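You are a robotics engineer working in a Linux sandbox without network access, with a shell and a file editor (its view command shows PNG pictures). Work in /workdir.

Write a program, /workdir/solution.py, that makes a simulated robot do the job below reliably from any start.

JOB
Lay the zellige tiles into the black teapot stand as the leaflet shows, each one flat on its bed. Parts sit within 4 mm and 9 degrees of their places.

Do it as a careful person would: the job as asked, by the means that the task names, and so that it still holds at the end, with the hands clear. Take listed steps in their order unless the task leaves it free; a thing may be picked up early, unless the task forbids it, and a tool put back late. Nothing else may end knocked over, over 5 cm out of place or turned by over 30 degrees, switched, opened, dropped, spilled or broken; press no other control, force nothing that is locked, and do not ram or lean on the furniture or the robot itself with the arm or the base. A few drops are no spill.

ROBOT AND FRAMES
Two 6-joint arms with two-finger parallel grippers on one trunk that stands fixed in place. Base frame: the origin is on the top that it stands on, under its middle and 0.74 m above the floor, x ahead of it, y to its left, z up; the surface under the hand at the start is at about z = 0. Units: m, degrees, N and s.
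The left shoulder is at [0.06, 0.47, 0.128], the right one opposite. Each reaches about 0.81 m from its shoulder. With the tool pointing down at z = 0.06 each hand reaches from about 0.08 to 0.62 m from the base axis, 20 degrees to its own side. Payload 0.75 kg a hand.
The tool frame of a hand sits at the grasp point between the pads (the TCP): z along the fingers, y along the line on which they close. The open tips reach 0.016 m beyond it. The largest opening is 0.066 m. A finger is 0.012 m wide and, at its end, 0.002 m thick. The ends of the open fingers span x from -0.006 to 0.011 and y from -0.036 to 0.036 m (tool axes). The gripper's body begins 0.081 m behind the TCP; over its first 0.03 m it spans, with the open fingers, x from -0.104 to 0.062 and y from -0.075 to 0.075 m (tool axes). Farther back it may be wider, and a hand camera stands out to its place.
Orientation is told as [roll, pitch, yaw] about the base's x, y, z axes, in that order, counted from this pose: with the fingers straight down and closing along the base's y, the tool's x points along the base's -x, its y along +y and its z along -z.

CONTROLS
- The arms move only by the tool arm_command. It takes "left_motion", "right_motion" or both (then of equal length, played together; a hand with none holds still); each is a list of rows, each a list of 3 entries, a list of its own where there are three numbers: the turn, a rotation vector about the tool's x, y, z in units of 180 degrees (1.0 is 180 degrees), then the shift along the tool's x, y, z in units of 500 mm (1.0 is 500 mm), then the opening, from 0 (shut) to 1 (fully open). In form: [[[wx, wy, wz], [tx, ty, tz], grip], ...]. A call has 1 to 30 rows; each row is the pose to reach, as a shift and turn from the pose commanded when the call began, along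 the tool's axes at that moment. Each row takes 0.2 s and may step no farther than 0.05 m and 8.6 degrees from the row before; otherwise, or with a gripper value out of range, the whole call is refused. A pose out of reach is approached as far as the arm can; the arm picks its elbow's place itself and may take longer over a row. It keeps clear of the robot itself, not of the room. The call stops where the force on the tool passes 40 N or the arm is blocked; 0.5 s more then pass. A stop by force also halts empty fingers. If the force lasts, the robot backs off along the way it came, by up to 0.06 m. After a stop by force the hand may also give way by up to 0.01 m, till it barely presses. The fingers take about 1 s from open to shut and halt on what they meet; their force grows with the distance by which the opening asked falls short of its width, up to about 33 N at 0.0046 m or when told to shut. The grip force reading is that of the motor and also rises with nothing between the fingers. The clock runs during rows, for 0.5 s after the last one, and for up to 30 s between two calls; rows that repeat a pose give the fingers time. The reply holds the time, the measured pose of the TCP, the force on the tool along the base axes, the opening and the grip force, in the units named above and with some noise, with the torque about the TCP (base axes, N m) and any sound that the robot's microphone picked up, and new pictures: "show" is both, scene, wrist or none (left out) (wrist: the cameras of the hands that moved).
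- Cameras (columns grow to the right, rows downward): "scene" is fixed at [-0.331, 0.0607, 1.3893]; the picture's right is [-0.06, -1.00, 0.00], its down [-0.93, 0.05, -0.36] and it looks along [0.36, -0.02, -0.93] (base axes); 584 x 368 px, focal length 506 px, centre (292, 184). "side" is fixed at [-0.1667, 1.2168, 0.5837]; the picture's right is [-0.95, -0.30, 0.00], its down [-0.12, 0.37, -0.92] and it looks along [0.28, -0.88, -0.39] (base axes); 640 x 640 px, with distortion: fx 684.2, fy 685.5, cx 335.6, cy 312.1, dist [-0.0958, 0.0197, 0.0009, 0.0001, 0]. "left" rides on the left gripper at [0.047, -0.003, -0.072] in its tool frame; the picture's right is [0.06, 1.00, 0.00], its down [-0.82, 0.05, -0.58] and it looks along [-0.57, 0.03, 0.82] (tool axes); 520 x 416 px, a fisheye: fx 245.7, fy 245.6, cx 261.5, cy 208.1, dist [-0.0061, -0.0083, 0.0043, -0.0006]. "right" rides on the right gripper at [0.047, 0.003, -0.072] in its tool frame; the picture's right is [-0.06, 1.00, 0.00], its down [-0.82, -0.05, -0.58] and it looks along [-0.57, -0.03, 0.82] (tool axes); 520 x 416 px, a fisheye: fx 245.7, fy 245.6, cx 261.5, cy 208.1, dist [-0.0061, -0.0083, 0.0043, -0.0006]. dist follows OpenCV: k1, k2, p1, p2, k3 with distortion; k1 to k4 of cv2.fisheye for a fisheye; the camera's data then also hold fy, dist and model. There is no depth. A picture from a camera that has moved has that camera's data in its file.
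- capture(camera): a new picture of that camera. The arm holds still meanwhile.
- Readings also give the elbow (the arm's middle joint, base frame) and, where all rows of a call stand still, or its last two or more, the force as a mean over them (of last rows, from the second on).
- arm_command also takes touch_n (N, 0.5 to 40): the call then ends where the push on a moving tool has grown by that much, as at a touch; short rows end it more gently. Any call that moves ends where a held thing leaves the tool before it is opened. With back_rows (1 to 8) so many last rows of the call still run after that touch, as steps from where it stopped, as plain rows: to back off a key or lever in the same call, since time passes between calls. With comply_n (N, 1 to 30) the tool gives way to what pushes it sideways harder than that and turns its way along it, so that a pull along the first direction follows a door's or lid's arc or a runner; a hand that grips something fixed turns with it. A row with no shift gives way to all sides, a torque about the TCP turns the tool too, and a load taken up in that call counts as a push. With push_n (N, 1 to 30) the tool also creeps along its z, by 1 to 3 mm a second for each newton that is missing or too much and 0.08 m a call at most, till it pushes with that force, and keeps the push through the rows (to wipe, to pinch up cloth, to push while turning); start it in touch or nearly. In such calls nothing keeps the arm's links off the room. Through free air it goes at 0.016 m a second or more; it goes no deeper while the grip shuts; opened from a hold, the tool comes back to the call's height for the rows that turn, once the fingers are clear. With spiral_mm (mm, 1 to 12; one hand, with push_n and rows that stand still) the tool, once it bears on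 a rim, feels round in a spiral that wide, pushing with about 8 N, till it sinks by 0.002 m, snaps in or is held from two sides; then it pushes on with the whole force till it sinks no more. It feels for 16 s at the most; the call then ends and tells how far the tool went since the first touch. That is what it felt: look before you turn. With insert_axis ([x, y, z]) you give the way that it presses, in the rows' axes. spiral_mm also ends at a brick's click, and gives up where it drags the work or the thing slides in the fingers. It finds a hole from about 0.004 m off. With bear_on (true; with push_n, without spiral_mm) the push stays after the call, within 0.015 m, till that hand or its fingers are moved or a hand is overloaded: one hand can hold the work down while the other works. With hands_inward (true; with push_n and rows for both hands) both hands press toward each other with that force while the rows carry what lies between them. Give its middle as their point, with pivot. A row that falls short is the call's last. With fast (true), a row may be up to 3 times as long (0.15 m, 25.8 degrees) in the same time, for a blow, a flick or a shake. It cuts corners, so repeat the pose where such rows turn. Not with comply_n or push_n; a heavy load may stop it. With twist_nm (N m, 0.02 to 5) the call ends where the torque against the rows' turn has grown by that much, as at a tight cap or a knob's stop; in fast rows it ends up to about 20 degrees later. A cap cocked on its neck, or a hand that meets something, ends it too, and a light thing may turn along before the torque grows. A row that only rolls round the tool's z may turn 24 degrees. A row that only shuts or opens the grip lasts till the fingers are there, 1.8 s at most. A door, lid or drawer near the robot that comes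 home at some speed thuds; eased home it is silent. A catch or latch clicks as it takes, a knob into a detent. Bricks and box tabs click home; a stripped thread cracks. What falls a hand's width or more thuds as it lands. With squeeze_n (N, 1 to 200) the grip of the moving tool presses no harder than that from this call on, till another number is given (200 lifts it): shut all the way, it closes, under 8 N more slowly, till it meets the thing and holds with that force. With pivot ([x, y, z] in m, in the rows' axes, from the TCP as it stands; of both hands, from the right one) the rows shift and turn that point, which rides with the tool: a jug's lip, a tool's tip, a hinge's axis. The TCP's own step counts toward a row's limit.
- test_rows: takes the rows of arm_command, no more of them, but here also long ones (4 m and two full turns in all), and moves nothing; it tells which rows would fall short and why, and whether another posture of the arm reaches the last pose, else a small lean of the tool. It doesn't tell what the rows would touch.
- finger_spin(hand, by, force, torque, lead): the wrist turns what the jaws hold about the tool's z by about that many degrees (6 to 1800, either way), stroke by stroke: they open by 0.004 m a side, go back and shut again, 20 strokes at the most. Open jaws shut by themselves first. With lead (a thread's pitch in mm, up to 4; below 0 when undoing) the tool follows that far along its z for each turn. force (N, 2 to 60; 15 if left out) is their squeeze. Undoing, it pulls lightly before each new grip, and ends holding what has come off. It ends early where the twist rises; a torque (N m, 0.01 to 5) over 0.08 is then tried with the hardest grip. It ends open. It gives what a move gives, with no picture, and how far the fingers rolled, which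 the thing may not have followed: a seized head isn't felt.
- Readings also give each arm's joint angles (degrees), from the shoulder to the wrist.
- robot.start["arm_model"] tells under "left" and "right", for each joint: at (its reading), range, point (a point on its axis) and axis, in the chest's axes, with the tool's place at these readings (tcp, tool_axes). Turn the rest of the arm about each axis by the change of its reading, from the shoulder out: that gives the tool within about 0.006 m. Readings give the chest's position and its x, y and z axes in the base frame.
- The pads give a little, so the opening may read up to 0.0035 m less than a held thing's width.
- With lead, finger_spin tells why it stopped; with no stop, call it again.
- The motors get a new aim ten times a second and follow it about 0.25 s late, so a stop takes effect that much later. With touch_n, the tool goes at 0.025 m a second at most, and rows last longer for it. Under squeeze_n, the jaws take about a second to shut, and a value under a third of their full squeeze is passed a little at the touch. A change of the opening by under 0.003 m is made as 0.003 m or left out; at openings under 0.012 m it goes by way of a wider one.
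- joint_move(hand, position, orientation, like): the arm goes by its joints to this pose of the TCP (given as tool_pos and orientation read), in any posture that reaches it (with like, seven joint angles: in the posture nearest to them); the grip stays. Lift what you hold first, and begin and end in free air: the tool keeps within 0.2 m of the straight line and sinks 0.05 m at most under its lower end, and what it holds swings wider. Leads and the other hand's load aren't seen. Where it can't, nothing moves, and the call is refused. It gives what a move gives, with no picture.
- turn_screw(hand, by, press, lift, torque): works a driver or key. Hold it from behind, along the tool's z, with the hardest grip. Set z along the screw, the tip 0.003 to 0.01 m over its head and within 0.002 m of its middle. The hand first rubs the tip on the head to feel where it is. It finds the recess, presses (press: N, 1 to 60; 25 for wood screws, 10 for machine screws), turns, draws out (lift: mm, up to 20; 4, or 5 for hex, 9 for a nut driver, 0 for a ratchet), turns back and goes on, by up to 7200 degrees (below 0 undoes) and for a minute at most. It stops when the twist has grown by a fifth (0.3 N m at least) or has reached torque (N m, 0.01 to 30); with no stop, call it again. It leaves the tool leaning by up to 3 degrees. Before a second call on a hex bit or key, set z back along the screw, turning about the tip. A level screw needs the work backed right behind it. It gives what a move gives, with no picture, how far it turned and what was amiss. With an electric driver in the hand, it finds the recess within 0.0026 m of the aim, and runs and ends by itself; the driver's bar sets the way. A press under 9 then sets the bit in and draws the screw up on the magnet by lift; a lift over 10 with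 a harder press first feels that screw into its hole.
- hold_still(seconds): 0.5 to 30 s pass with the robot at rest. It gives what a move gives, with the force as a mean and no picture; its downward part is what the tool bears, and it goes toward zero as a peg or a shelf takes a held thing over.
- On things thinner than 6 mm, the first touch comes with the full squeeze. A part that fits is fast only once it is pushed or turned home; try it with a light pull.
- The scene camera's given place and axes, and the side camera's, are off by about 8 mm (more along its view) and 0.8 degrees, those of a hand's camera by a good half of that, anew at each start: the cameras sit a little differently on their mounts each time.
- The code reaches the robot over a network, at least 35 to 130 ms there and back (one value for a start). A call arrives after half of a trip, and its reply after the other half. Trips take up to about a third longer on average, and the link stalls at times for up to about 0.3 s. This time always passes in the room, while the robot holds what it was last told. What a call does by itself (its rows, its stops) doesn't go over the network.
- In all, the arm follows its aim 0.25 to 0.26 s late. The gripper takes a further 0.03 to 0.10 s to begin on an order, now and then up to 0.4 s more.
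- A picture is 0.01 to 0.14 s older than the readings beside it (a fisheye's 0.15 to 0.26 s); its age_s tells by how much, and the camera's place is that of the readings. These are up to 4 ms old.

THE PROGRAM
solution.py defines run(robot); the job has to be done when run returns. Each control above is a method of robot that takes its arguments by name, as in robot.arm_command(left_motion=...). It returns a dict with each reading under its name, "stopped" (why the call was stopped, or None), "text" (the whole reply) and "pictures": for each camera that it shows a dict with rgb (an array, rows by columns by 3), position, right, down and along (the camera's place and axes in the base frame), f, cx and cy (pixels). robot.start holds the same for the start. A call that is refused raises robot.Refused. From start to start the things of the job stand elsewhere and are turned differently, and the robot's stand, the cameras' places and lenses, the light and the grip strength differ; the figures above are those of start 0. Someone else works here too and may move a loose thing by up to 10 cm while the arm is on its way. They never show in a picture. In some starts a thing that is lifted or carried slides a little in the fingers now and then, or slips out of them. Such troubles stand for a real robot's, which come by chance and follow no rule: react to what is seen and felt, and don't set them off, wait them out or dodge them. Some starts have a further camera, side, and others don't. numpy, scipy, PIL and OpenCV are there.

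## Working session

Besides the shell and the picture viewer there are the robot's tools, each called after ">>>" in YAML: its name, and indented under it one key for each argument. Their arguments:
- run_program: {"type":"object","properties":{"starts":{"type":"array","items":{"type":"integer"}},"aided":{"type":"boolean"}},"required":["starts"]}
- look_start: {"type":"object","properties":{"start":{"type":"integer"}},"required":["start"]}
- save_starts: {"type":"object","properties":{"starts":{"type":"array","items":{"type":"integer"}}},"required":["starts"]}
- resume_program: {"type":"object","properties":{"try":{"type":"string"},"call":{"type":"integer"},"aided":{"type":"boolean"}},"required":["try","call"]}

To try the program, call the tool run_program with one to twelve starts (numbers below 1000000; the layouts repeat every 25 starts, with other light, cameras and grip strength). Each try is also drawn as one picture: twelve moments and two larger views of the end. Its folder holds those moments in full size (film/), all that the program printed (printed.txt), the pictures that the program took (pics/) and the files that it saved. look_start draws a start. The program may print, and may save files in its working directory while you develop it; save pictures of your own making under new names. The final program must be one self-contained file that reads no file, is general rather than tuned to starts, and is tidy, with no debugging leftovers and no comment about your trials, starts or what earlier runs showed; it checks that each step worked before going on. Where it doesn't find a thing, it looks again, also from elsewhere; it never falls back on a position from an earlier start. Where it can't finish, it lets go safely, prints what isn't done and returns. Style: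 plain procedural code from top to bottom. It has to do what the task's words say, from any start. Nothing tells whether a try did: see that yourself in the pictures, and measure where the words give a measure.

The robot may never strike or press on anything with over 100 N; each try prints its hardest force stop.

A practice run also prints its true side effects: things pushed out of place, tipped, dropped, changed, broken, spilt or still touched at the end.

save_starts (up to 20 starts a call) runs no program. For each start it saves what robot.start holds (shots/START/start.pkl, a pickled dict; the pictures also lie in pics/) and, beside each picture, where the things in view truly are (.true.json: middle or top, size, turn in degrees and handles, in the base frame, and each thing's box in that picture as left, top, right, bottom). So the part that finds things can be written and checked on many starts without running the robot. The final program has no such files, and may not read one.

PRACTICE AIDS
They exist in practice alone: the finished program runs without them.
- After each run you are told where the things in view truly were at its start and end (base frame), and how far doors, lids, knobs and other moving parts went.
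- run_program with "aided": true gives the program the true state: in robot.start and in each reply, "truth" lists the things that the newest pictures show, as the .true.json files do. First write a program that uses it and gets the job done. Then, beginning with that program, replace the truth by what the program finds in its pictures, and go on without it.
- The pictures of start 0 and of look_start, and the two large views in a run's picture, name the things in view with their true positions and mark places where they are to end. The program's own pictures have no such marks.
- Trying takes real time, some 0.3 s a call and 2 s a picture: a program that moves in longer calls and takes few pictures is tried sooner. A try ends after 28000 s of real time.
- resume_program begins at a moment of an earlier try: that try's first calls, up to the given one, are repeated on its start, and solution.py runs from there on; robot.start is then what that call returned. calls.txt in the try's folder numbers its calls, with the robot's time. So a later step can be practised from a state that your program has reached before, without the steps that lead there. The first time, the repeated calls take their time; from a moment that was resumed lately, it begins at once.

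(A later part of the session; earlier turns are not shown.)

```bash
cd /workdir/dev; cat p8_check.py p8_stray.py p8_work.py
```

```text
# ---------------------------------------------------------------- checking the mosaic

def see_stand(world, view, expected, slack):
    """The stand's pose in a picture, when it is within the slack of where it is expected."""
    spread = [2 * slack, 2 * slack, 1.5 * MM, 0.7 * DEG, 0.7 * DEG, 2 * DEG]
    fit = fit_stand(view, list(world.laid.values()), expected, spread, np.geomspace(slack / (0.5 * MM), 1.5, 5))
    if fit.share < 0.42 or fit.count < 60:
        raise Setback("the stand is not where it was")
    return fit.pose


def from_stand(view, stand):
    """A copy of the view with its camera told in the stand's frame."""
    return SimpleNamespace(**{**vars(view), "pose": inv(stand) @ view.pose})


def error_in_slot(world, views, kind, slot, lenient=False):
    """The pose of a tile in its slot's frame, by the edges that the rim and its neighbours leave in sight; None if none is there."""
    def edges_at(pose, eye):
        edges = tile_edges(kind, eye)
        return edges[in_sight(heights, apply(pose, edges[:, :3] + 0.7 * MM * edges[:, 6:9]) + (0, 0, 0.5 * MM), apply(pose, eye))]

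    heights, trust = height_map([tile for other, tile in world.laid.items() if other != slot]), min(len(views), 3)
    spread = [2.5 * MM, 2.5 * MM, 0.7 * MM * trust, DEG * trust, DEG * trust, 4 * DEG]
    fit = fit_pose(views, edges_at, slot_pose(slot), spread, (5, 3.5, 2.5, 1.5))
    # A diamond that has rolled over in its slot still shows many of the right edges.
    least_share = 0.5 if lenient else 0.7 if kind == "white" else 0.55
    return inv(slot_pose(slot)) @ fit.pose if fit.share > least_share and fit.count > 35 else None


def is_seated(kind, error):
    """Whether a tile with this pose in its slot's frame lies flat on the bed and in its place."""
    if error is None or error[2, 3] > 2.5 * MM or tilt_of(error) > 5 * DEG:
        return False
    return np.hypot(*error[:2, 3]) < 3.6 * MM and abs(wrap(yaw_of(error), SYMMETRY[kind])) < 8 * DEG


def look_at_stand(world, arm, turn):
    """A picture from above the stand, told in the stand's frame; finds the stand anew if it has been moved."""
    middle, laid = world.stand[:2, 3], list(world.laid.values())
    for height in (0.13, 0.25):
        travel(world, arm, safely(world, arm, pointing_down(*middle, height, bearing_of(arm, middle) + turn)))
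        view = look(arm)
        if arm.load:
            view = covered_by_tile(view, arm.load.kind, tool_pose(arm) @ arm.load.pose)
        fit = fit_stand(view, laid, world.stand, [10 * MM] * 3 + [2 * DEG] * 3, (9, 6, 4, 2.5, 1.5))
        if fit.share < 0.55:
            rough = seek_stand(view, middle, (0.15, 0.15)) @ flat(0, 0, 0, yaw_of(world.stand))
            anew = lock_on_stand(view, rough, laid)
            fit = anew if anew.count > 1.15 * fit.count else fit
        if fit.share > 0.45 and fit.count > 100:
            if gap(fit.pose, world.stand) > 5 * MM or abs(yaw_of(inv(world.stand) @ fit.pose)) > 3 * DEG:
                world.stand = level(fit.pose, 0)
            return from_stand(view, fit.pose)
    raise Setback("the stand could not be found again")


def inspect(world):
    """Looks at the mosaic from three sides and strikes from the list of laid tiles those that are not seated."""
    arm = nearest_arm(world, world.stand[:2, 3])
    call_up(world, arm)
    arm.grip = 1.0
    views = [look_at_stand(world, arm, turn * DEG) for turn in (-110, 0, 110)]
    for slot, (kind, _) in list(world.laid.items()):
        if not is_seated(kind, error_in_slot(world, views, kind, slot)):
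            del world.laid[slot]
            world.handled_at[kind] = (world.stand @ slot_pose(slot))[:2, 3]
    world.doubtful = False


# ---------------------------------------------------------------- finding a tile that has fallen

# How much greener, paler and brighter than the wood each material looks from above, and by how much these vary (as logarithms).
LOOKS = {"wood": (0, 0, 0, 0.025, 0.09, 0.3), "rim": (-0.04, 0.55, -0.4, 0.025, 0.1, 0.3), "bed": (-0.02, 0.48, -0.2, 0.03, 0.1, 0.3),
         "clay": (-0.03, -0.05, 0.1, 0.03, 0.12, 0.25), "star": (0.33, -0.67, 0.27, 0.1, 0.22, 0.25),
         "blue": (-0.13, 1.28, -0.28, 0.045, 0.27, 0.25), "green": (0.41, 0.86, 0.05, 0.11, 0.18, 0.27),
         "white": (-0.01, 0.5, 0.6, 0.025, 0.09, 0.2)}
MATERIALS = list(LOOKS)
PIVOT = np.array([0, 0, -GLAZE / 2])


def surface(kind, step):
    """Points all over a tile, with their normals times the area that each stands for."""
    points, normals = along_outline(OUTLINE[kind], step, step / 2)
    side = cv2.arcLength(np.float32(OUTLINE[kind]), True) / len(points)
    grid = np.array(list(itertools.product(np.arange(-10, 11) * step, np.arange(-9.5, 10) * step)))
    face = grid[[cv2.pointPolygonTest(np.float32(OUTLINE[kind]), tuple(point), False) > 0 for point in grid]]
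    parts = [(at_height(points, -depth * MM), normals * side * height * MM) for depth, height in ((1.5, 3), (4.5, 3), (8.5, 5), (13.5, 5))]
    parts += [(at_height(face, z), at_height(0 * face, up * step ** 2)) for z, up in ((0, 1), (-THICK, -1))]
    return [np.concatenate(part) for part in zip(*parts)]


def draw_known(world, eye, places):
    """The height and the material of the stand and the known tiles, as the eye sees them against a map of the table."""
    disc, recess = (apply(world.stand, at_height(outline, 0))[:, :2] for outline in (polar(STAND_RADIUS, np.arange(60) * 6 * DEG), RECESS))
    solids = [([disc, recess], 0, RIM_Z, "rim"), ([recess], BED_Z, BED_Z, "bed")]
    for kind, pose in [(kind, world.stand @ pose) for kind, pose in world.laid.values()] + [(tile.kind, tile.pose) for tile in world.loose]:
        outline, top = outline_at(kind, pose), pose[2, 3]
        solids += [([outline], top - THICK, top - GLAZE, "clay"), ([outline], top - GLAZE, top, kind)]
    layers = [(z, outlines, material) for outlines, low, high, material in solids for z in np.linspace(low, high, 1 + round((high - low) / MM))]
    canvas, cell = np.zeros(places.shape, np.float32), places[0, 1, 0] - places[0, 0, 0]
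    for z, outlines, material in sorted(layers, key=lambda layer: layer[0]):
        cells = [(on_table(eye, at_height(outline, z)) - places[0, 0]) / cell for outline in outlines]
        cv2.fillPoly(canvas, [np.round(8 * corners).astype(np.int32) for corners in cells], (z, MATERIALS.index(material)), shift=3)
    return canvas[..., 0], canvas[..., 1]


def relief(world, centre):
    """The height of the stand and the known tiles round a place, at 1 mm a cell."""
    across = np.arange(-90, 91) * MM
    eye, places = np.r_[centre[:2], 1000], np.stack(np.meshgrid(across, across), -1) + centre[:2]
    return SimpleNamespace(eye=eye, corner=places[0, 0], cell=MM, heights=draw_known(world, eye, places)[0])


def on_table(eye, points):
    return eye[:2] + (points[..., :2] - eye[:2]) * eye[2] / (eye[2] - points[..., 2:])


def weigh(world, view, kind, centre, half, cell):
    """Maps of how much better than the known things a tile explains a picture: by its glaze or its clay, lit or in the shade."""
    def likeness(material, shade):
        mean = np.multiply(LOOKS[material][:3], (1 - 0.28 * shade, 1 - 0.28 * shade, 1)) - (0, 0, 0.68 * shade)
        spread = np.multiply(LOOKS[material][3:], (1, 1 + 0.4 * shade, 1 + 0.3 * shade))
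        return -3.5 * np.log1p(np.sum(((colour - mean) / spread) ** 2, -1) / 4) - np.log(spread.prod())

    eye = view.pose[:3, 3]
    rgb, seen, places = top_view(view, centre, (half, half), cell, 0)
    heights, materials = draw_known(world, eye, places)
    colour = np.log((rgb + 8) / (np.median(rgb[seen & (materials == 0)], 0) + 8)) @ np.array([(-0.5, -1, 0), (1, 0, 1), (-0.5, 1, 0)])
    nearby = np.ones((2 * round(2.5 * MM / cell) + 1,) * 2)
    known = np.max([np.where(cv2.dilate(np.uint8(materials == i), nearby), likeness(material, shade), -np.inf)
                    for i, material in enumerate(MATERIALS) for shade in (0, 1)], 0)
    maps = np.array([np.clip((likeness(material, shade) - known) / 3, -1, 1) * seen for material in (kind, "clay") for shade in (0, 1)], np.float32)
    return SimpleNamespace(eye=eye, corner=places[0, 0], cell=cell, maps=maps, heights=heights, seen=seen)


def map_cells(evidence, points):
    cells = np.clip((on_table(evidence.eye, points) - evidence.corner) / evidence.cell + 0.5, 0, len(evidence.heights) - 1).astype(int)
    return cells[..., 1], cells[..., 0]


def support(evidences, ground, model, turns, places):
    """For poses of a tile: the area of the pictures that speaks for each, and which share of its glaze they show."""
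    points, areas = (np.einsum("nij,pj->npi", turns.as_matrix(), part) for part in (model[0] - PIVOT, model[1]))
    points += places[:, None]
    is_glaze = model[0][:, 2] > -GLAZE
    layer = np.where(is_glaze, 0, 2) + (areas[..., 2] < 0.5 * np.linalg.norm(model[1], axis=1))
    gains, in_view = 0, 0
    for evidence in evidences:
        cells, way = map_cells(evidence, points), evidence.eye - places
        shown = np.maximum(np.einsum("npi,ni->np", areas, way / np.linalg.norm(way, axis=1, keepdims=True)), 0)
        shown *= (points[..., 2] > evidence.heights[cells] - 1.5 * MM) * evidence.seen[cells]
        gains, in_view = gains + shown * evidence.maps[(layer, *cells)], in_view + shown
    buried = (points[..., 2] < ground.heights[map_cells(ground, points)] - 2.5 * MM) @ np.linalg.norm(model[1], axis=1)
    off_a_face = np.abs(wrap(np.arccos(np.clip(turns.as_matrix()[:, 2, 2], -1, 1)), np.pi / 2))
    return gains.sum(1) * (1 - 0.25 * np.minimum(off_a_face, 20 * DEG)) - 3 * buried, gains @ is_glaze / (in_view @ is_glaze + 1e-4)


def may_lie_at(world, places):
    """Which places a fallen tile is worth seeking at: the workable ones, and not under the leaflet, whose paper looks like glaze."""
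    x, y = np.moveaxis(apply(inv(world.leaflet), places)[..., :2], -1, 0)
    return is_workable(places[..., :2]) & ((x < -20 * MM) | (np.abs(y) > LEAFLET_WIDTH / 2 + 30 * MM))


def suspects(world, evidences, centre, half):
    """Places at which the pictures agree on glaze that no known tile accounts for, the likeliest first."""
    across = np.arange(-half, half, 3 * MM)
    places = np.stack(np.meshgrid(across + centre[0], across + centre[1], np.arange(3, 52, 4) * MM), -1)
    votes = sum(cv2.GaussianBlur(np.maximum(evidence.maps[:2].max(0), 0), (0, 0), 3 * MM / evidence.cell)[map_cells(evidence, places)] ** 0.5
                for evidence in evidences) * may_lie_at(world, places)
    while True:
        place = places[np.unravel_index(np.argmax(votes), votes.shape)]
        votes[np.linalg.norm(places[..., :2] - place[:2], axis=-1) < 30 * MM] = 0
        yield place


def fit_stray(world, evidences, kind, place):
    """Seeks a tile's pose near a place, however it may lie, by random trials that narrow down."""
    random, model, ground = np.random.default_rng(0), surface(kind, 4 * MM), relief(world, place)
    ground.heights = cv2.erode(ground.heights, np.ones((5, 5)))
    turns = Rotation.concatenate([Rotation.random(1500, random), Rotation.from_rotvec(random.uniform(0, (0, 0, 2 * np.pi), (300, 3)))])
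    places = place + random.normal(0, 4 * MM, (len(turns), 3))
    flips = Rotation.from_rotvec(np.pi * np.eye(20, 3))
    scores, shares = support(evidences, ground, model, turns, places)
    leaders = np.argsort(-scores)
    for size, kept in zip(np.geomspace(1, 0.1, 24), np.geomspace(40, 3, 24).astype(int)):
        brood = 600 // kept
        parents, varied = np.repeat(leaders[:kept], brood), np.arange(kept * brood) % brood > 0
        steps = random.normal(0, size, (len(parents), 6)) * (random.random((len(parents), 6)) < 0.6) * varied[:, None]
        flip = flips[np.where(varied, random.integers(0, len(flips), len(parents)), -1)]
        turns, places = turns[parents] * flip * Rotation.from_rotvec(15 * DEG * steps[:, :3]), places[parents] + 3.5 * MM * steps[:, 3:]
        scores, shares = support(evidences, ground, model, turns, places)
        leaders = np.arange(kept) * brood + scores.reshape(kept, brood).argmax(1)
        leaders = leaders[np.argsort(-scores[leaders])]
    best = leaders[0]
    return SimpleNamespace(kind=kind, pose=frame(places[best], turns[best].as_rotvec()) @ frame(-PIVOT), score=scores[best], share=shares[best])

# ---------------------------------------------------------------- taking and laying a tile

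def is_holding(arm, width):
    return -4 * MM < arm.opening - width < 3.5 * MM


def close_on(world, job, goal):
    """Lowers the open fingers round the tile, shuts them and lifts it."""
    arm = job.arm
    settle(arm, shifted(goal, z=job.depth + 4 * MM), 2.5 * MM, 4.5 * MM)
    settle(arm, goal, 1.8 * MM, 0.7 * MM, 8)
    set_opening(arm, 0)
    if not is_holding(arm, job.width):
        raise Setback(f"the fingers did not close on the {job.tile.kind} tile")
    # The pads centre and square the tile, but leave the errors along them.
    error = twist_of(frame(-FINGERTIPS) @ inv(tool_pose(arm)) @ goal @ frame(FINGERTIPS)) * (1, 0, 1, 0, 1, 0)
    held = frame(FINGERTIPS) @ frame(error[:3], error[3:]) @ frame(-FINGERTIPS) @ inv(job.upright)
    arm.load = SimpleNamespace(kind=job.tile.kind, width=job.width, gripped=held, pose=held)
    rise(arm, max(CRUISE_Z, tips_of(goal)[2] + 25 * MM))


def take(world, job):
    """Takes a tile from the table; tells whether it lay as expected."""
    arm, kind = job.arm, job.tile.kind
    call_up(world, arm)
    goal = job.tile.pose @ job.in_tile
    world.task, world.handled_at[kind] = (arm, goal), job.tile.pose[:2, 3]
    arm.grip = min((job.width + 2 * FINGER_ROOM) / FULL_OPENING, 1)
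    travel(world, arm, shifted(goal, z=HOVER))
    forget(world, job.tile)
    found = note_tiles(world, look(arm))
    tile = next((tile for tile in found if tile.kind == kind and gap(tile.pose, job.tile.pose) < 15 * MM), None)
    if tile is None:
        raise Setback(f"the {kind} tile is not where it was")
    turn = wrap(yaw_of(tile.pose) - yaw_of(job.tile.pose), SYMMETRY[kind])
    if abs(turn) > 12 * DEG:
        return False
    pose = flat(*tile.pose[:3, 3], yaw_of(job.tile.pose) + turn)
    goal = pose @ job.in_tile
    if not can_reach(arm, [shifted(goal, z=20 * MM), goal] + [shifted(goal, *polar(2.5 * MM, k * np.pi / 2), -4 * MM) for k in range(4)]):
        world.failed.append(world.task)
        return False
    forget(world, tile)
    settle(arm, shifted(goal, z=job.depth + 8 * MM), 2.5 * MM, 3 * MM)
    fit = fit_lying(look(arm), kind, pose, 2.5 * MM, 0.7 * MM)
    if fit.share < 0.45:
        raise Setback(f"the {kind} tile could not be made out")
    close_on(world, job, level(fit.pose, fit.pose[2, 3]) @ job.in_tile)
    return True


def see_held(view, arm):
    """Brings the tile's pose in the hand up to date, for it may have slid down."""
    load, tool = arm.load, tool_pose(arm)
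    if not is_holding(arm, load.width):
        raise Setback(f"the {load.kind} tile left the fingers")
    options = []
    for sink in np.arange(-2, 5) * 1.5 * MM:
        start = shifted(tool @ load.gripped, z=-sink)
        fit = fit_tile(view, load.kind, start, [2 * MM, 2 * MM, 0.8 * MM, 0.7 * DEG, 0.7 * DEG, 2 * DEG], (5, 3.5, 2.5, 1.5))
        along = (fit.pose[:3, 3] - start[:3, 3]) @ tool[:3, 0]
        options.append((fit.count * np.exp(-(along / (3 * MM)) ** 2) * (0.78 if sink else 1), fit))
    fit = max(options, key=lambda option: option[0])[1]
    if fit.share < 0.4:
        raise Setback(f"the {load.kind} tile sits badly in the fingers")
    load.pose = inv(tool) @ fit.pose


def let_go(arm, margin):
    """Opens the fingers and draws them back; a slanted hand far enough to be out from under the tile before it rises."""
    set_opening(arm, arm.load.width + 2 * margin)
    arm.load = None
    nudge(arm, tool_pose(arm) @ frame((0, 0, -12 * MM - 30 * MM * np.sin(slant_of(tool_pose(arm))))))
    rise(arm)


def put_down(world, arm):
    """Sets the held tile down on a free part of the table, as near to flat as the hand can."""
    load = arm.load
    steepest = np.clip(slant_of(inv(load.pose)) - 15 * DEG, 38 * DEG, 50 * DEG)
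    for limit in np.repeat(np.arange(steepest, 0, -5 * DEG), 2):
        goal = best_stopover(world, arm, release_pose(load, limit))
        if goal is not None:
            world.task = (arm, goal)
            travel(world, arm, shifted(goal, z=HOVER + 6 * MM))
            if can_reach(arm, [shifted(goal, z=20 * MM), shifted(goal, z=-3 * MM)]):
                break
            world.failed.append(world.task)
    else:
        raise Setback(f"there is no room to put the {load.kind} tile down")
    # A tile that has to tip over by itself is let go only once it surely touches the table.
    tilt = tilt_of(goal @ load.pose)
    settle(arm, shifted(goal, z=10 * MM), 6 * MM, 3 * MM, 4)
    settle(arm, shifted(goal, z=-5 * MM if tilt > 20 * DEG else 0.5 * MM), 6 * MM, 1.2 * MM, 4)
    world.handled_at[load.kind] = tips_of(goal)[:2]
    if tilt < 5 * DEG:
        world.loose.append(SimpleNamespace(kind=load.kind, pose=level(tool_pose(arm) @ load.pose, THICK), seen_from=1))
    let_go(arm, RELEASE_ROOM)


def lay(world, arm):
    """Lowers the held tile over the rim, slides it in between its neighbours, and lets it down on the bed."""
    def goal(bottom, outward=0.0, aside=0.0):
        return stand @ slot_pose(slot, outward, bottom) @ flat(0, aside, 0, turn) @ inv(load.pose)

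    def look_again(slack):
        view = look(arm)
        see_held(view, arm)
        return see_stand(world, covered_by_tile(view, load.kind, tool_pose(arm) @ load.pose), stand, slack)

    load, stand = arm.load, world.stand
    cost, slot, turn = best_slot(world, arm, load.kind, inv(load.pose), load.width)
    if cost == np.inf:
        return put_down(world, arm)
    entry = {"star": 0, "white": 8 * MM}.get(load.kind, 5 * MM)
    world.task = (arm, goal(BED_Z))
    travel(world, arm, goal(48 * MM, entry))
    stand = look_again(6 * MM)
    settle(arm, goal(39 * MM, entry), 2 * MM, 2.5 * MM)
    settle(arm, goal(29.7 * MM, entry), 2 * MM, 1.5 * MM, 8)
    stand = look_again(2.5 * MM)
    settle(arm, goal(29.3 * MM), 1.2 * MM, 1.5 * MM, 6)
    for outward, aside in np.array([(0, 0), (-1.2, 0), (-0.6, 1.2), (-0.6, -1.2), (1.2, 0)]) * MM:
        stand = look_again(2 * MM)
        settle(arm, goal(28.7 * MM, outward, aside), 0.7 * MM, 1.5 * MM, 8)
        if load.kind == "white":
            # The diamond falls the last bit, since the inner finger has to stay above the petals.
            lowest_tip = min(apply(inv(stand) @ goal(0), [TIP_FRONT, TIP_REAR])[:, 2])
            stops = [(max(TOP_Z + 1.2 * MM - lowest_tip, BED_Z + 0.7 * MM), 0.9 * MM)]
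        else:
            stops = [(22.5 * MM, 2 * MM), (BED_Z + 0.7 * MM, 0.9 * MM)]
        if all(settle(arm, goal(bottom, outward, aside), 1.5 * MM, up, 3)[2] > -2.7 * MM for bottom, up in stops):
            break
        settle(arm, goal(29.3 * MM), 2 * MM, 1.5 * MM, 4)
    else:
        raise Setback(f"the {load.kind} tile does not go down into its slot")
    world.handled_at[load.kind] = (stand @ slot_pose(slot))[:2, 3]
    let_go(arm, 6 * MM if load.kind == "star" else 3 * MM)
    arm.grip = 1.0
    view = look(arm)
    stand = see_stand(world, covered_by_tile(view, load.kind, stand @ slot_pose(slot)), stand, 3 * MM)
    if not is_seated(load.kind, error_in_slot(world, [from_stand(view, stand)], load.kind, slot)):
        raise Setback(f"the {load.kind} tile does not seem to be seated")
    world.laid[slot] = (load.kind, slot_pose(slot))
    world.doubtful = not any(free_slots(world, kind) for kind in SLOTS)
```

```bash
cd /workdir/dev; cat p8_xfetch.py p9_run.py; cat ed1.py
```

```text
# ---------------------------------------------------------------- setting a fallen tile right

SEARCH_Z = 0.09


def stray_grips(kind):
    """Each way to pinch a tile: the point between the pads and the line on which they close, in its frame, and the width.

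    With each go its cost, and how far the pads may be askew to the faces that they take.
    """
    grips = []
    for grip, depth in itertools.product(GRIPS[kind] + END_GRIPS[kind], np.linspace(3, 13, 5) * MM):
        yaw, width, along, _ = grip
        terms = (3, 0) if grip in END_GRIPS[kind] else (0, 15 * DEG)
        for shift in (-6 * MM, 0, 7 * MM) if grip in PETAL_GRIPS else (0,):
            grips.append(((along + shift, 0, -depth), (-np.sin(yaw), np.cos(yaw), 0), width, *terms))
    for x, y, side in itertools.product(np.arange(-3, 4) * 6 * MM, np.arange(-3, 4) * 5 * MM, (1, -1)):
        if cv2.pointPolygonTest(np.float32(OUTLINE[kind]), (x, y), True) > 3 * MM:
            grips.append(((x, y, -THICK / 2), (0, 0, side), THICK, 3 * (abs(x) > 12 * MM) + 12 * (kind != "star"), 15 * DEG))
    return grips


def room_map(world, centre):
    """Tells how far points near a centre are from the table, the stand and the known tiles."""
    ground = relief(world, centre)
    rooms = distance_transform_edt(np.arange(60) * MM > ground.heights.T[..., None] + 0.5 * MM, MM)
    return lambda points: map_coordinates(rooms, (points - (*ground.corner, 0)).T / MM, order=1, mode="nearest")


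def righting_cost(kind, in_tile):
    """How much work is left once a tile that is held like this has been set down."""
    cost = np.interp(slant_of(in_tile) / DEG, (20, 55, 90, 110, 145, 170), (0, 4, 16, 28, 28, 50))
    if slant_of(in_tile) > 95 * DEG and kind != "star":
        # It will be set on edge, where it only stands if it is on a long side.
        cost += 20 * abs(in_tile[0, 2]) / np.hypot(*in_tile[:2, 2] + 1e-9)
    return cost


def plan_fetch(world, stray):
    """The grip that keeps the fingers clear of all else and lets the hand set the tile down most nearly flat."""
    room_at, options = room_map(world, stray.pose[:3, 3]), []
    for point, line, width, grip_cost, most_skew in stray_grips(stray.kind):
        line, off_centre = stray.pose[:3, :3] @ line, np.linalg.norm(np.add(point, (0, 0, THICK / 2)))
        yaw, lean = np.arctan2(-line[0], line[1]), np.arcsin(np.clip(line[2], -1, 1))
        for pitch, skew in itertools.product(np.arange(-42, 37, 6) * DEG, {0, np.clip(lean, -most_skew, most_skew)}):
            if abs(lean - skew) > 50 * DEG:
                continue
            goal, square = (pointing_down(*apply(stray.pose, point), yaw, pitch, angle) @ frame((0, 0, 2 * MM))
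                            for angle in (lean - skew, lean))
            in_tile = inv(stray.pose) @ square
            cost = grip_cost + righting_cost(stray.kind, in_tile) + 2 * abs(pitch) + 4 * abs(lean) + 6 * abs(skew) + 250 * off_centre
            for margin, extra in ((FINGER_ROOM, 0), (4.5 * MM, 2.5)):
                opening = min(width + 2 * margin, FULL_OPENING)
                room = room_at(apply(goal, np.concatenate([finger_points(w) for w in np.linspace(width, opening, 3)]))).min()
                if room > 1.5 * MM:
                    options.append(SimpleNamespace(cost=cost + extra + 16 * max(0, 1 - room / (5 * MM)), goal=goal, in_tile=in_tile,
                                                   width=width, opening=opening))
    best = None
    for option, arm in itertools.product(sorted(options, key=lambda option: option.cost), world.arms):
        if best is None or option.cost < best.cost:
            cost = option.cost + strain(world, arm, option.goal, option.width)
            if cost < (best.cost if best else np.inf):
                best = SimpleNamespace(**{**vars(option), "cost": cost, "arm": arm})
    return best


def fetch(world, kind, job):
    """Takes a fallen tile, however it lies, and sets it down in the open."""
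    arm, goal = job.arm, job.goal
    call_up(world, arm, SEARCH_Z)
    world.task, arm.grip = (arm, goal), job.opening / FULL_OPENING
    before = goal @ frame((0, 0, -22 * MM))
    travel(world, arm, shifted(before, z=max(CRUISE_Z - tips_of(before)[2], 18 * MM)))
    if not can_reach(arm, [before, goal]):
        raise Setback(f"the {arm.name} hand cannot get at the {kind} tile")
    settle(arm, before, 2.5 * MM, 2.5 * MM)
    settle(arm, goal @ frame((0, 0, -9 * MM)), 1.8 * MM, 2 * MM, 6)
    settle(arm, goal, 1.5 * MM, 1 * MM, 6)
    set_opening(arm, 0)
    if abs(arm.opening - job.width) > 7 * MM:
        raise Setback(f"the fingers did not close on the {kind} tile")
    arm.load = SimpleNamespace(kind=kind, width=arm.opening + 1.5 * MM, pose=inv(job.in_tile))
    rise(arm, max(CRUISE_Z, tips_of(goal)[2] + 30 * MM))
    put_down(world, arm)


def drag(world, kind, pose, end, top=None):
    """The shut fingers press on a tile and draw it along until they are over a place, where its top is to be at a height."""
    start = apply(pose, (0, 0, 0 if tilt_of(pose) < 65 * DEG else -THICK / 2))[:2]
    points = apply(pose, surface(kind, 2 * MM)[0])
    height = points[np.linalg.norm(points[:, :2] - start, axis=1) < 4 * MM, 2].max()
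    options = [(arm, pointing_down(*start, height, yaw_of(pose) + k * np.pi / 2)) for arm in world.arms for k in range(4)]
    arm, touch = min(options, key=lambda option: strain(world, *option, 0))
    if strain(world, arm, touch, 0) == np.inf:
        raise Setback(f"the {kind} tile lies where no hand can get at it")
    world.failed.append((arm, touch))
    call_up(world, arm, SEARCH_Z)
    travel(world, arm, shifted(touch, z=HOVER))
    set_opening(arm, 0)
    settle(arm, shifted(touch, z=points[:, 2].max() - height + 3 * MM), 1.2 * MM, 2 * MM)
    for share in (0, 0, 0.5, 1, 1):
        nudge(arm, shifted(touch, *share * (end - start), share * ((top or height) - height) - 2.5 * MM))
    rise(arm)


def way_out(world, spot):
    """The direction away from the nearest of the things on the table."""
    things = [(world.stand[:2, 3], STAND_RADIUS)] + [(tile.pose[:2, 3], 20 * MM) for tile in world.loose]
    middle, _ = min(things, key=lambda thing: np.linalg.norm(spot - thing[0]) - thing[1])
    return (spot - middle) / np.linalg.norm(spot - middle)


def failures_near(world, spot):
    return sum(np.linalg.norm(tips_of(pose)[:2] - spot) < 20 * MM for _, pose in world.failed)


def look_round(world, kind, spot):
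    """Pictures of a place from above and from four sides, or fewer if the missing tile turns up flat on the table."""
    arm, views = nearest_arm(world, spot), []
    call_up(world, arm, SEARCH_Z)
    arm.grip = 1.0
    goals = [safely(world, arm, pointing_down(*spot, 0.16, bearing_of(arm, spot) + turn * DEG)) for turn in (0, -100)]
    for goal in goals + [facing(world, arm, spot, SEARCH_Z, turn * DEG) for turn in (-135, -45, 45, 135)]:
        travel(world, arm, goal)
        view = look(arm)
        for tile in note_tiles(world, view):
            # A tile that the fingers keep missing only seems to lie flat.
            if tile.kind == kind and failures_near(world, tile.pose[:2, 3]) >= 2:
                forget(world, tile)
        if unaccounted(world, kind) <= 0:
            break
        fit = fit_stand(view, list(world.laid.values()), world.stand, [3 * MM] * 3 + [0.7 * DEG] * 3, (6, 4, 2.5, 1.5))
        if fit.share > 0.45 and fit.count > 150:
            view.pose = world.stand @ inv(fit.pose) @ view.pose
        views.append(view)
    return views


def set_right(world, views, stray):
    """Counts a tile as laid, presses it home, fetches it or drags it out of a tight spot, according to how it lies."""
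    kind, pose, spot = stray.kind, stray.pose, stray.pose[:2, 3]
    slot = min(free_slots(world, kind), key=lambda slot: gap(world.stand @ slot_pose(slot), pose))
    place = world.stand @ slot_pose(slot)
    error = inv(place) @ pose
    off = np.linalg.norm(apply(error, (0, 0, -THICK / 2)) + (0, 0, THICK / 2))
    in_slot = off < 12 * MM and tilt_of(error) < 65 * DEG and abs(wrap(yaw_of(error), SYMMETRY[kind])) < 20 * DEG
    by_edges = error_in_slot(world, views, kind, slot, lenient=True) if in_slot and tilt_of(error) < 15 * DEG else None
    pose = pose if by_edges is None else place @ by_edges
    if is_seated(kind, inv(place) @ pose):
        world.laid[slot] = (kind, slot_pose(slot))
        return
    world.handled_at[kind] = spot
    world.doubtful = world.doubtful or gap(pose, world.stand) < STAND_RADIUS + 40 * MM
    job = plan_fetch(world, stray)
    failures = failures_near(world, spot)
    if in_slot and (job is None or kind == "white" and failures < 2):
        uphill = -pose[:2, 2] / max(np.hypot(*pose[:2, 2]), 0.3)
        drag(world, kind, pose, place[:2, 3] + 4 * MM * uphill + polar(min(failures, 3) * MM, 2.4 * failures), TOP_Z)
    elif job:
        fetch(world, kind, job)
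    else:
        drag(world, kind, pose, spot + 25 * MM * way_out(world, spot))


def rescue(world, kind, spot, follow=True):
    """Looks for a missing tile round a place and deals with it; tells whether it was found."""
    views = look_round(world, kind, spot)
    if unaccounted(world, kind) <= 0:
        return True
    on_stand = [from_stand(view, world.stand) for view in views]
    seated = [slot for slot in free_slots(world, kind) if is_seated(kind, error_in_slot(world, on_stand, kind, slot))]
    if seated:
        world.laid.update({slot: (kind, slot_pose(slot)) for slot in seated})
        world.handled_at[kind] = spot
        return True
    evidences = [weigh(world, view, kind, spot, 0.22, MM) for view in views]
    strays = [fit_stray(world, evidences, kind, place) for place in itertools.islice(suspects(world, evidences, spot, 0.12), 3)]
    stray = max(strays, key=lambda stray: max(stray.score, 0) * stray.share * may_lie_at(world, stray.pose[:3, 3]))
    if stray.score < 3e-4 or stray.share < (0.05 if stray.score > 6e-4 else 0.3) or not may_lie_at(world, stray.pose[:3, 3]):
        return False
    if follow and np.linalg.norm(stray.pose[:2, 3] - spot) > 45 * MM:
        return rescue(world, kind, stray.pose[:2, 3], False)
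    set_right(world, on_stand, stray)
    return True


def search(world, kind):
    """Looks for a missing tile round the place where it was last handled, then all over the table."""
    if kind in world.handled_at and rescue(world, kind, world.handled_at.pop(kind)):
        return
    views = survey(world)
    if unaccounted(world, kind) > 0:
        places = suspects(world, [weigh(world, view, kind, (0.25, 0), 0.8, 2 * MM) for view in views], (0.25, 0), 0.7)
        if not any(rescue(world, kind, place[:2]) for place in itertools.islice(places, 3)):
            print(f"A {kind} tile cannot be found for now.")
            world.elusive.add(kind)


# ---------------------------------------------------------------- the job

# How long the robot goes on trying without laying a further tile, in seconds, and how many steps it takes at most.
PATIENCE, MOST_STEPS = 1000, 400


def recover(world, arm):
    """After a setback: lifts the hand, finds the stand anew if the hand was near it, and sets down what it holds."""
    spot = tips_of(tool_pose(arm))[:2]
    play(arm, [arm.aim] * 2)
    if arm.load and arm.opening < 5 * MM:
        world.handled_at[arm.load.kind], arm.load = spot, None
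    if not arm.load:
        set_opening(arm, max(arm.opening + 8 * MM, 20 * MM))
    with contextlib.suppress(Setback):
        rise(arm, 0.08)
    jump(arm, joints_for(arm, safely(world, arm, pointing_down(*spot, 0.1, yaw_of(tool_pose(arm) @ DOWN)))))
    if np.linalg.norm(spot - world.stand[:2, 3]) < STAND_RADIUS + 40 * MM:
        world.doubtful = True
        look_at_stand(world, arm, 0)
    if arm.load:
        put_down(world, arm)


def advance(world, kind):
    """Brings one tile of the kind to its slot or nearer to it."""
    job = plan(world, kind)
    if job is None:
        world.loose = [tile for tile in world.loose if tile.kind != kind]
        world.elusive.discard(kind)
    elif take(world, job):
        (lay if job.direct else put_down)(world, job.arm)


def next_step(world):
    """Accounts for every tile first, then checks the mosaic if it is in doubt, and only then lays on."""
    missing = [kind for kind in SLOTS if unaccounted(world, kind) > 0 and kind not in world.elusive]
    if not world.ready:
        set_up(world)
    elif world.troubled:
        for arm in world.arms:
            if arm.load or gap(tool_pose(arm), resting_pose(arm)) > 30 * MM:
                recover(world, arm)
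        world.troubled = False
    elif missing:
        search(world, missing[-1])
    elif world.doubtful:
        inspect(world)
    else:
        advance(world, next(kind for kind in SLOTS if free_slots(world, kind)))


def leave(world, arm):
    """Lowers a tile that the hand still holds on to whatever lies below, lets go, and takes the hand away."""
    if arm.load:
        corners, ground = apply(tool_pose(arm) @ arm.load.pose, corners_of(arm.load.kind)), relief(world, tips_of(tool_pose(arm)))
        with contextlib.suppress(Setback):
            nudge(arm, shifted(tool_pose(arm), z=np.max(ground.heights[map_cells(ground, corners)]) - corners[:, 2].min()))
        let_go(arm, RELEASE_ROOM)
    if world.ready:
        send_to_rest(world, arm)


def run(robot):
    # laid: kind and pose by slot; loose: the tiles known to lie flat on the table; task: the arm at work and the pose that it
    # is after; failed: the tasks that went wrong; handled_at: where each kind was last handled; elusive: kinds sought in vain.
    world = SimpleNamespace(robot=robot, arms=[make_arm(robot, name) for name in SHOULDERS], laid={}, loose=[], task=None, failed=[],
                            handled_at={}, elusive=set(), ready=False, troubled=False, doubtful=False)
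    record, deadline = 0, PATIENCE
    for _ in range(MOST_STEPS):
        world.task = None
        try:
            next_step(world)
        except (Setback, robot.Refused) as setback:
            print(f"Setback: {setback}.")
            world.troubled = True
            if world.task:
                world.failed.append(world.task)
        left = {kind: len(free_slots(world, kind)) for kind in SLOTS if free_slots(world, kind)}
        time = max(arm.reply["time"] for arm in world.arms)
        if len(world.laid) > record:
            record, deadline = len(world.laid), time + PATIENCE
        if time > deadline or not (left or world.doubtful):
            break
    for arm in world.arms:
        with contextlib.suppress(Setback, robot.Refused):
            leave(world, arm)
    if left:
        print("Not done; tiles that are not laid:", ", ".join(f"{count} {kind}" for kind, count in left.items()))
    else:
        print("All tiles are laid, but the last check did not succeed." if world.doubtful else "All tiles are laid and seated.")
import re
def sub(f,a,b,n=1):
    s=open(f).read(); assert s.count(a)>=1,(f,a); assert n==0 or s.count(a)==n,(f,a,s.count(a)); open(f,'w').write(s.replace(a,b))
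def cut(f,a,b,new):
    s=open(f).read(); i=s.index(a); j=len(s) if b is None else s.index(b,i); open(f,'w').write(s[:i]+new+s[j:])
```

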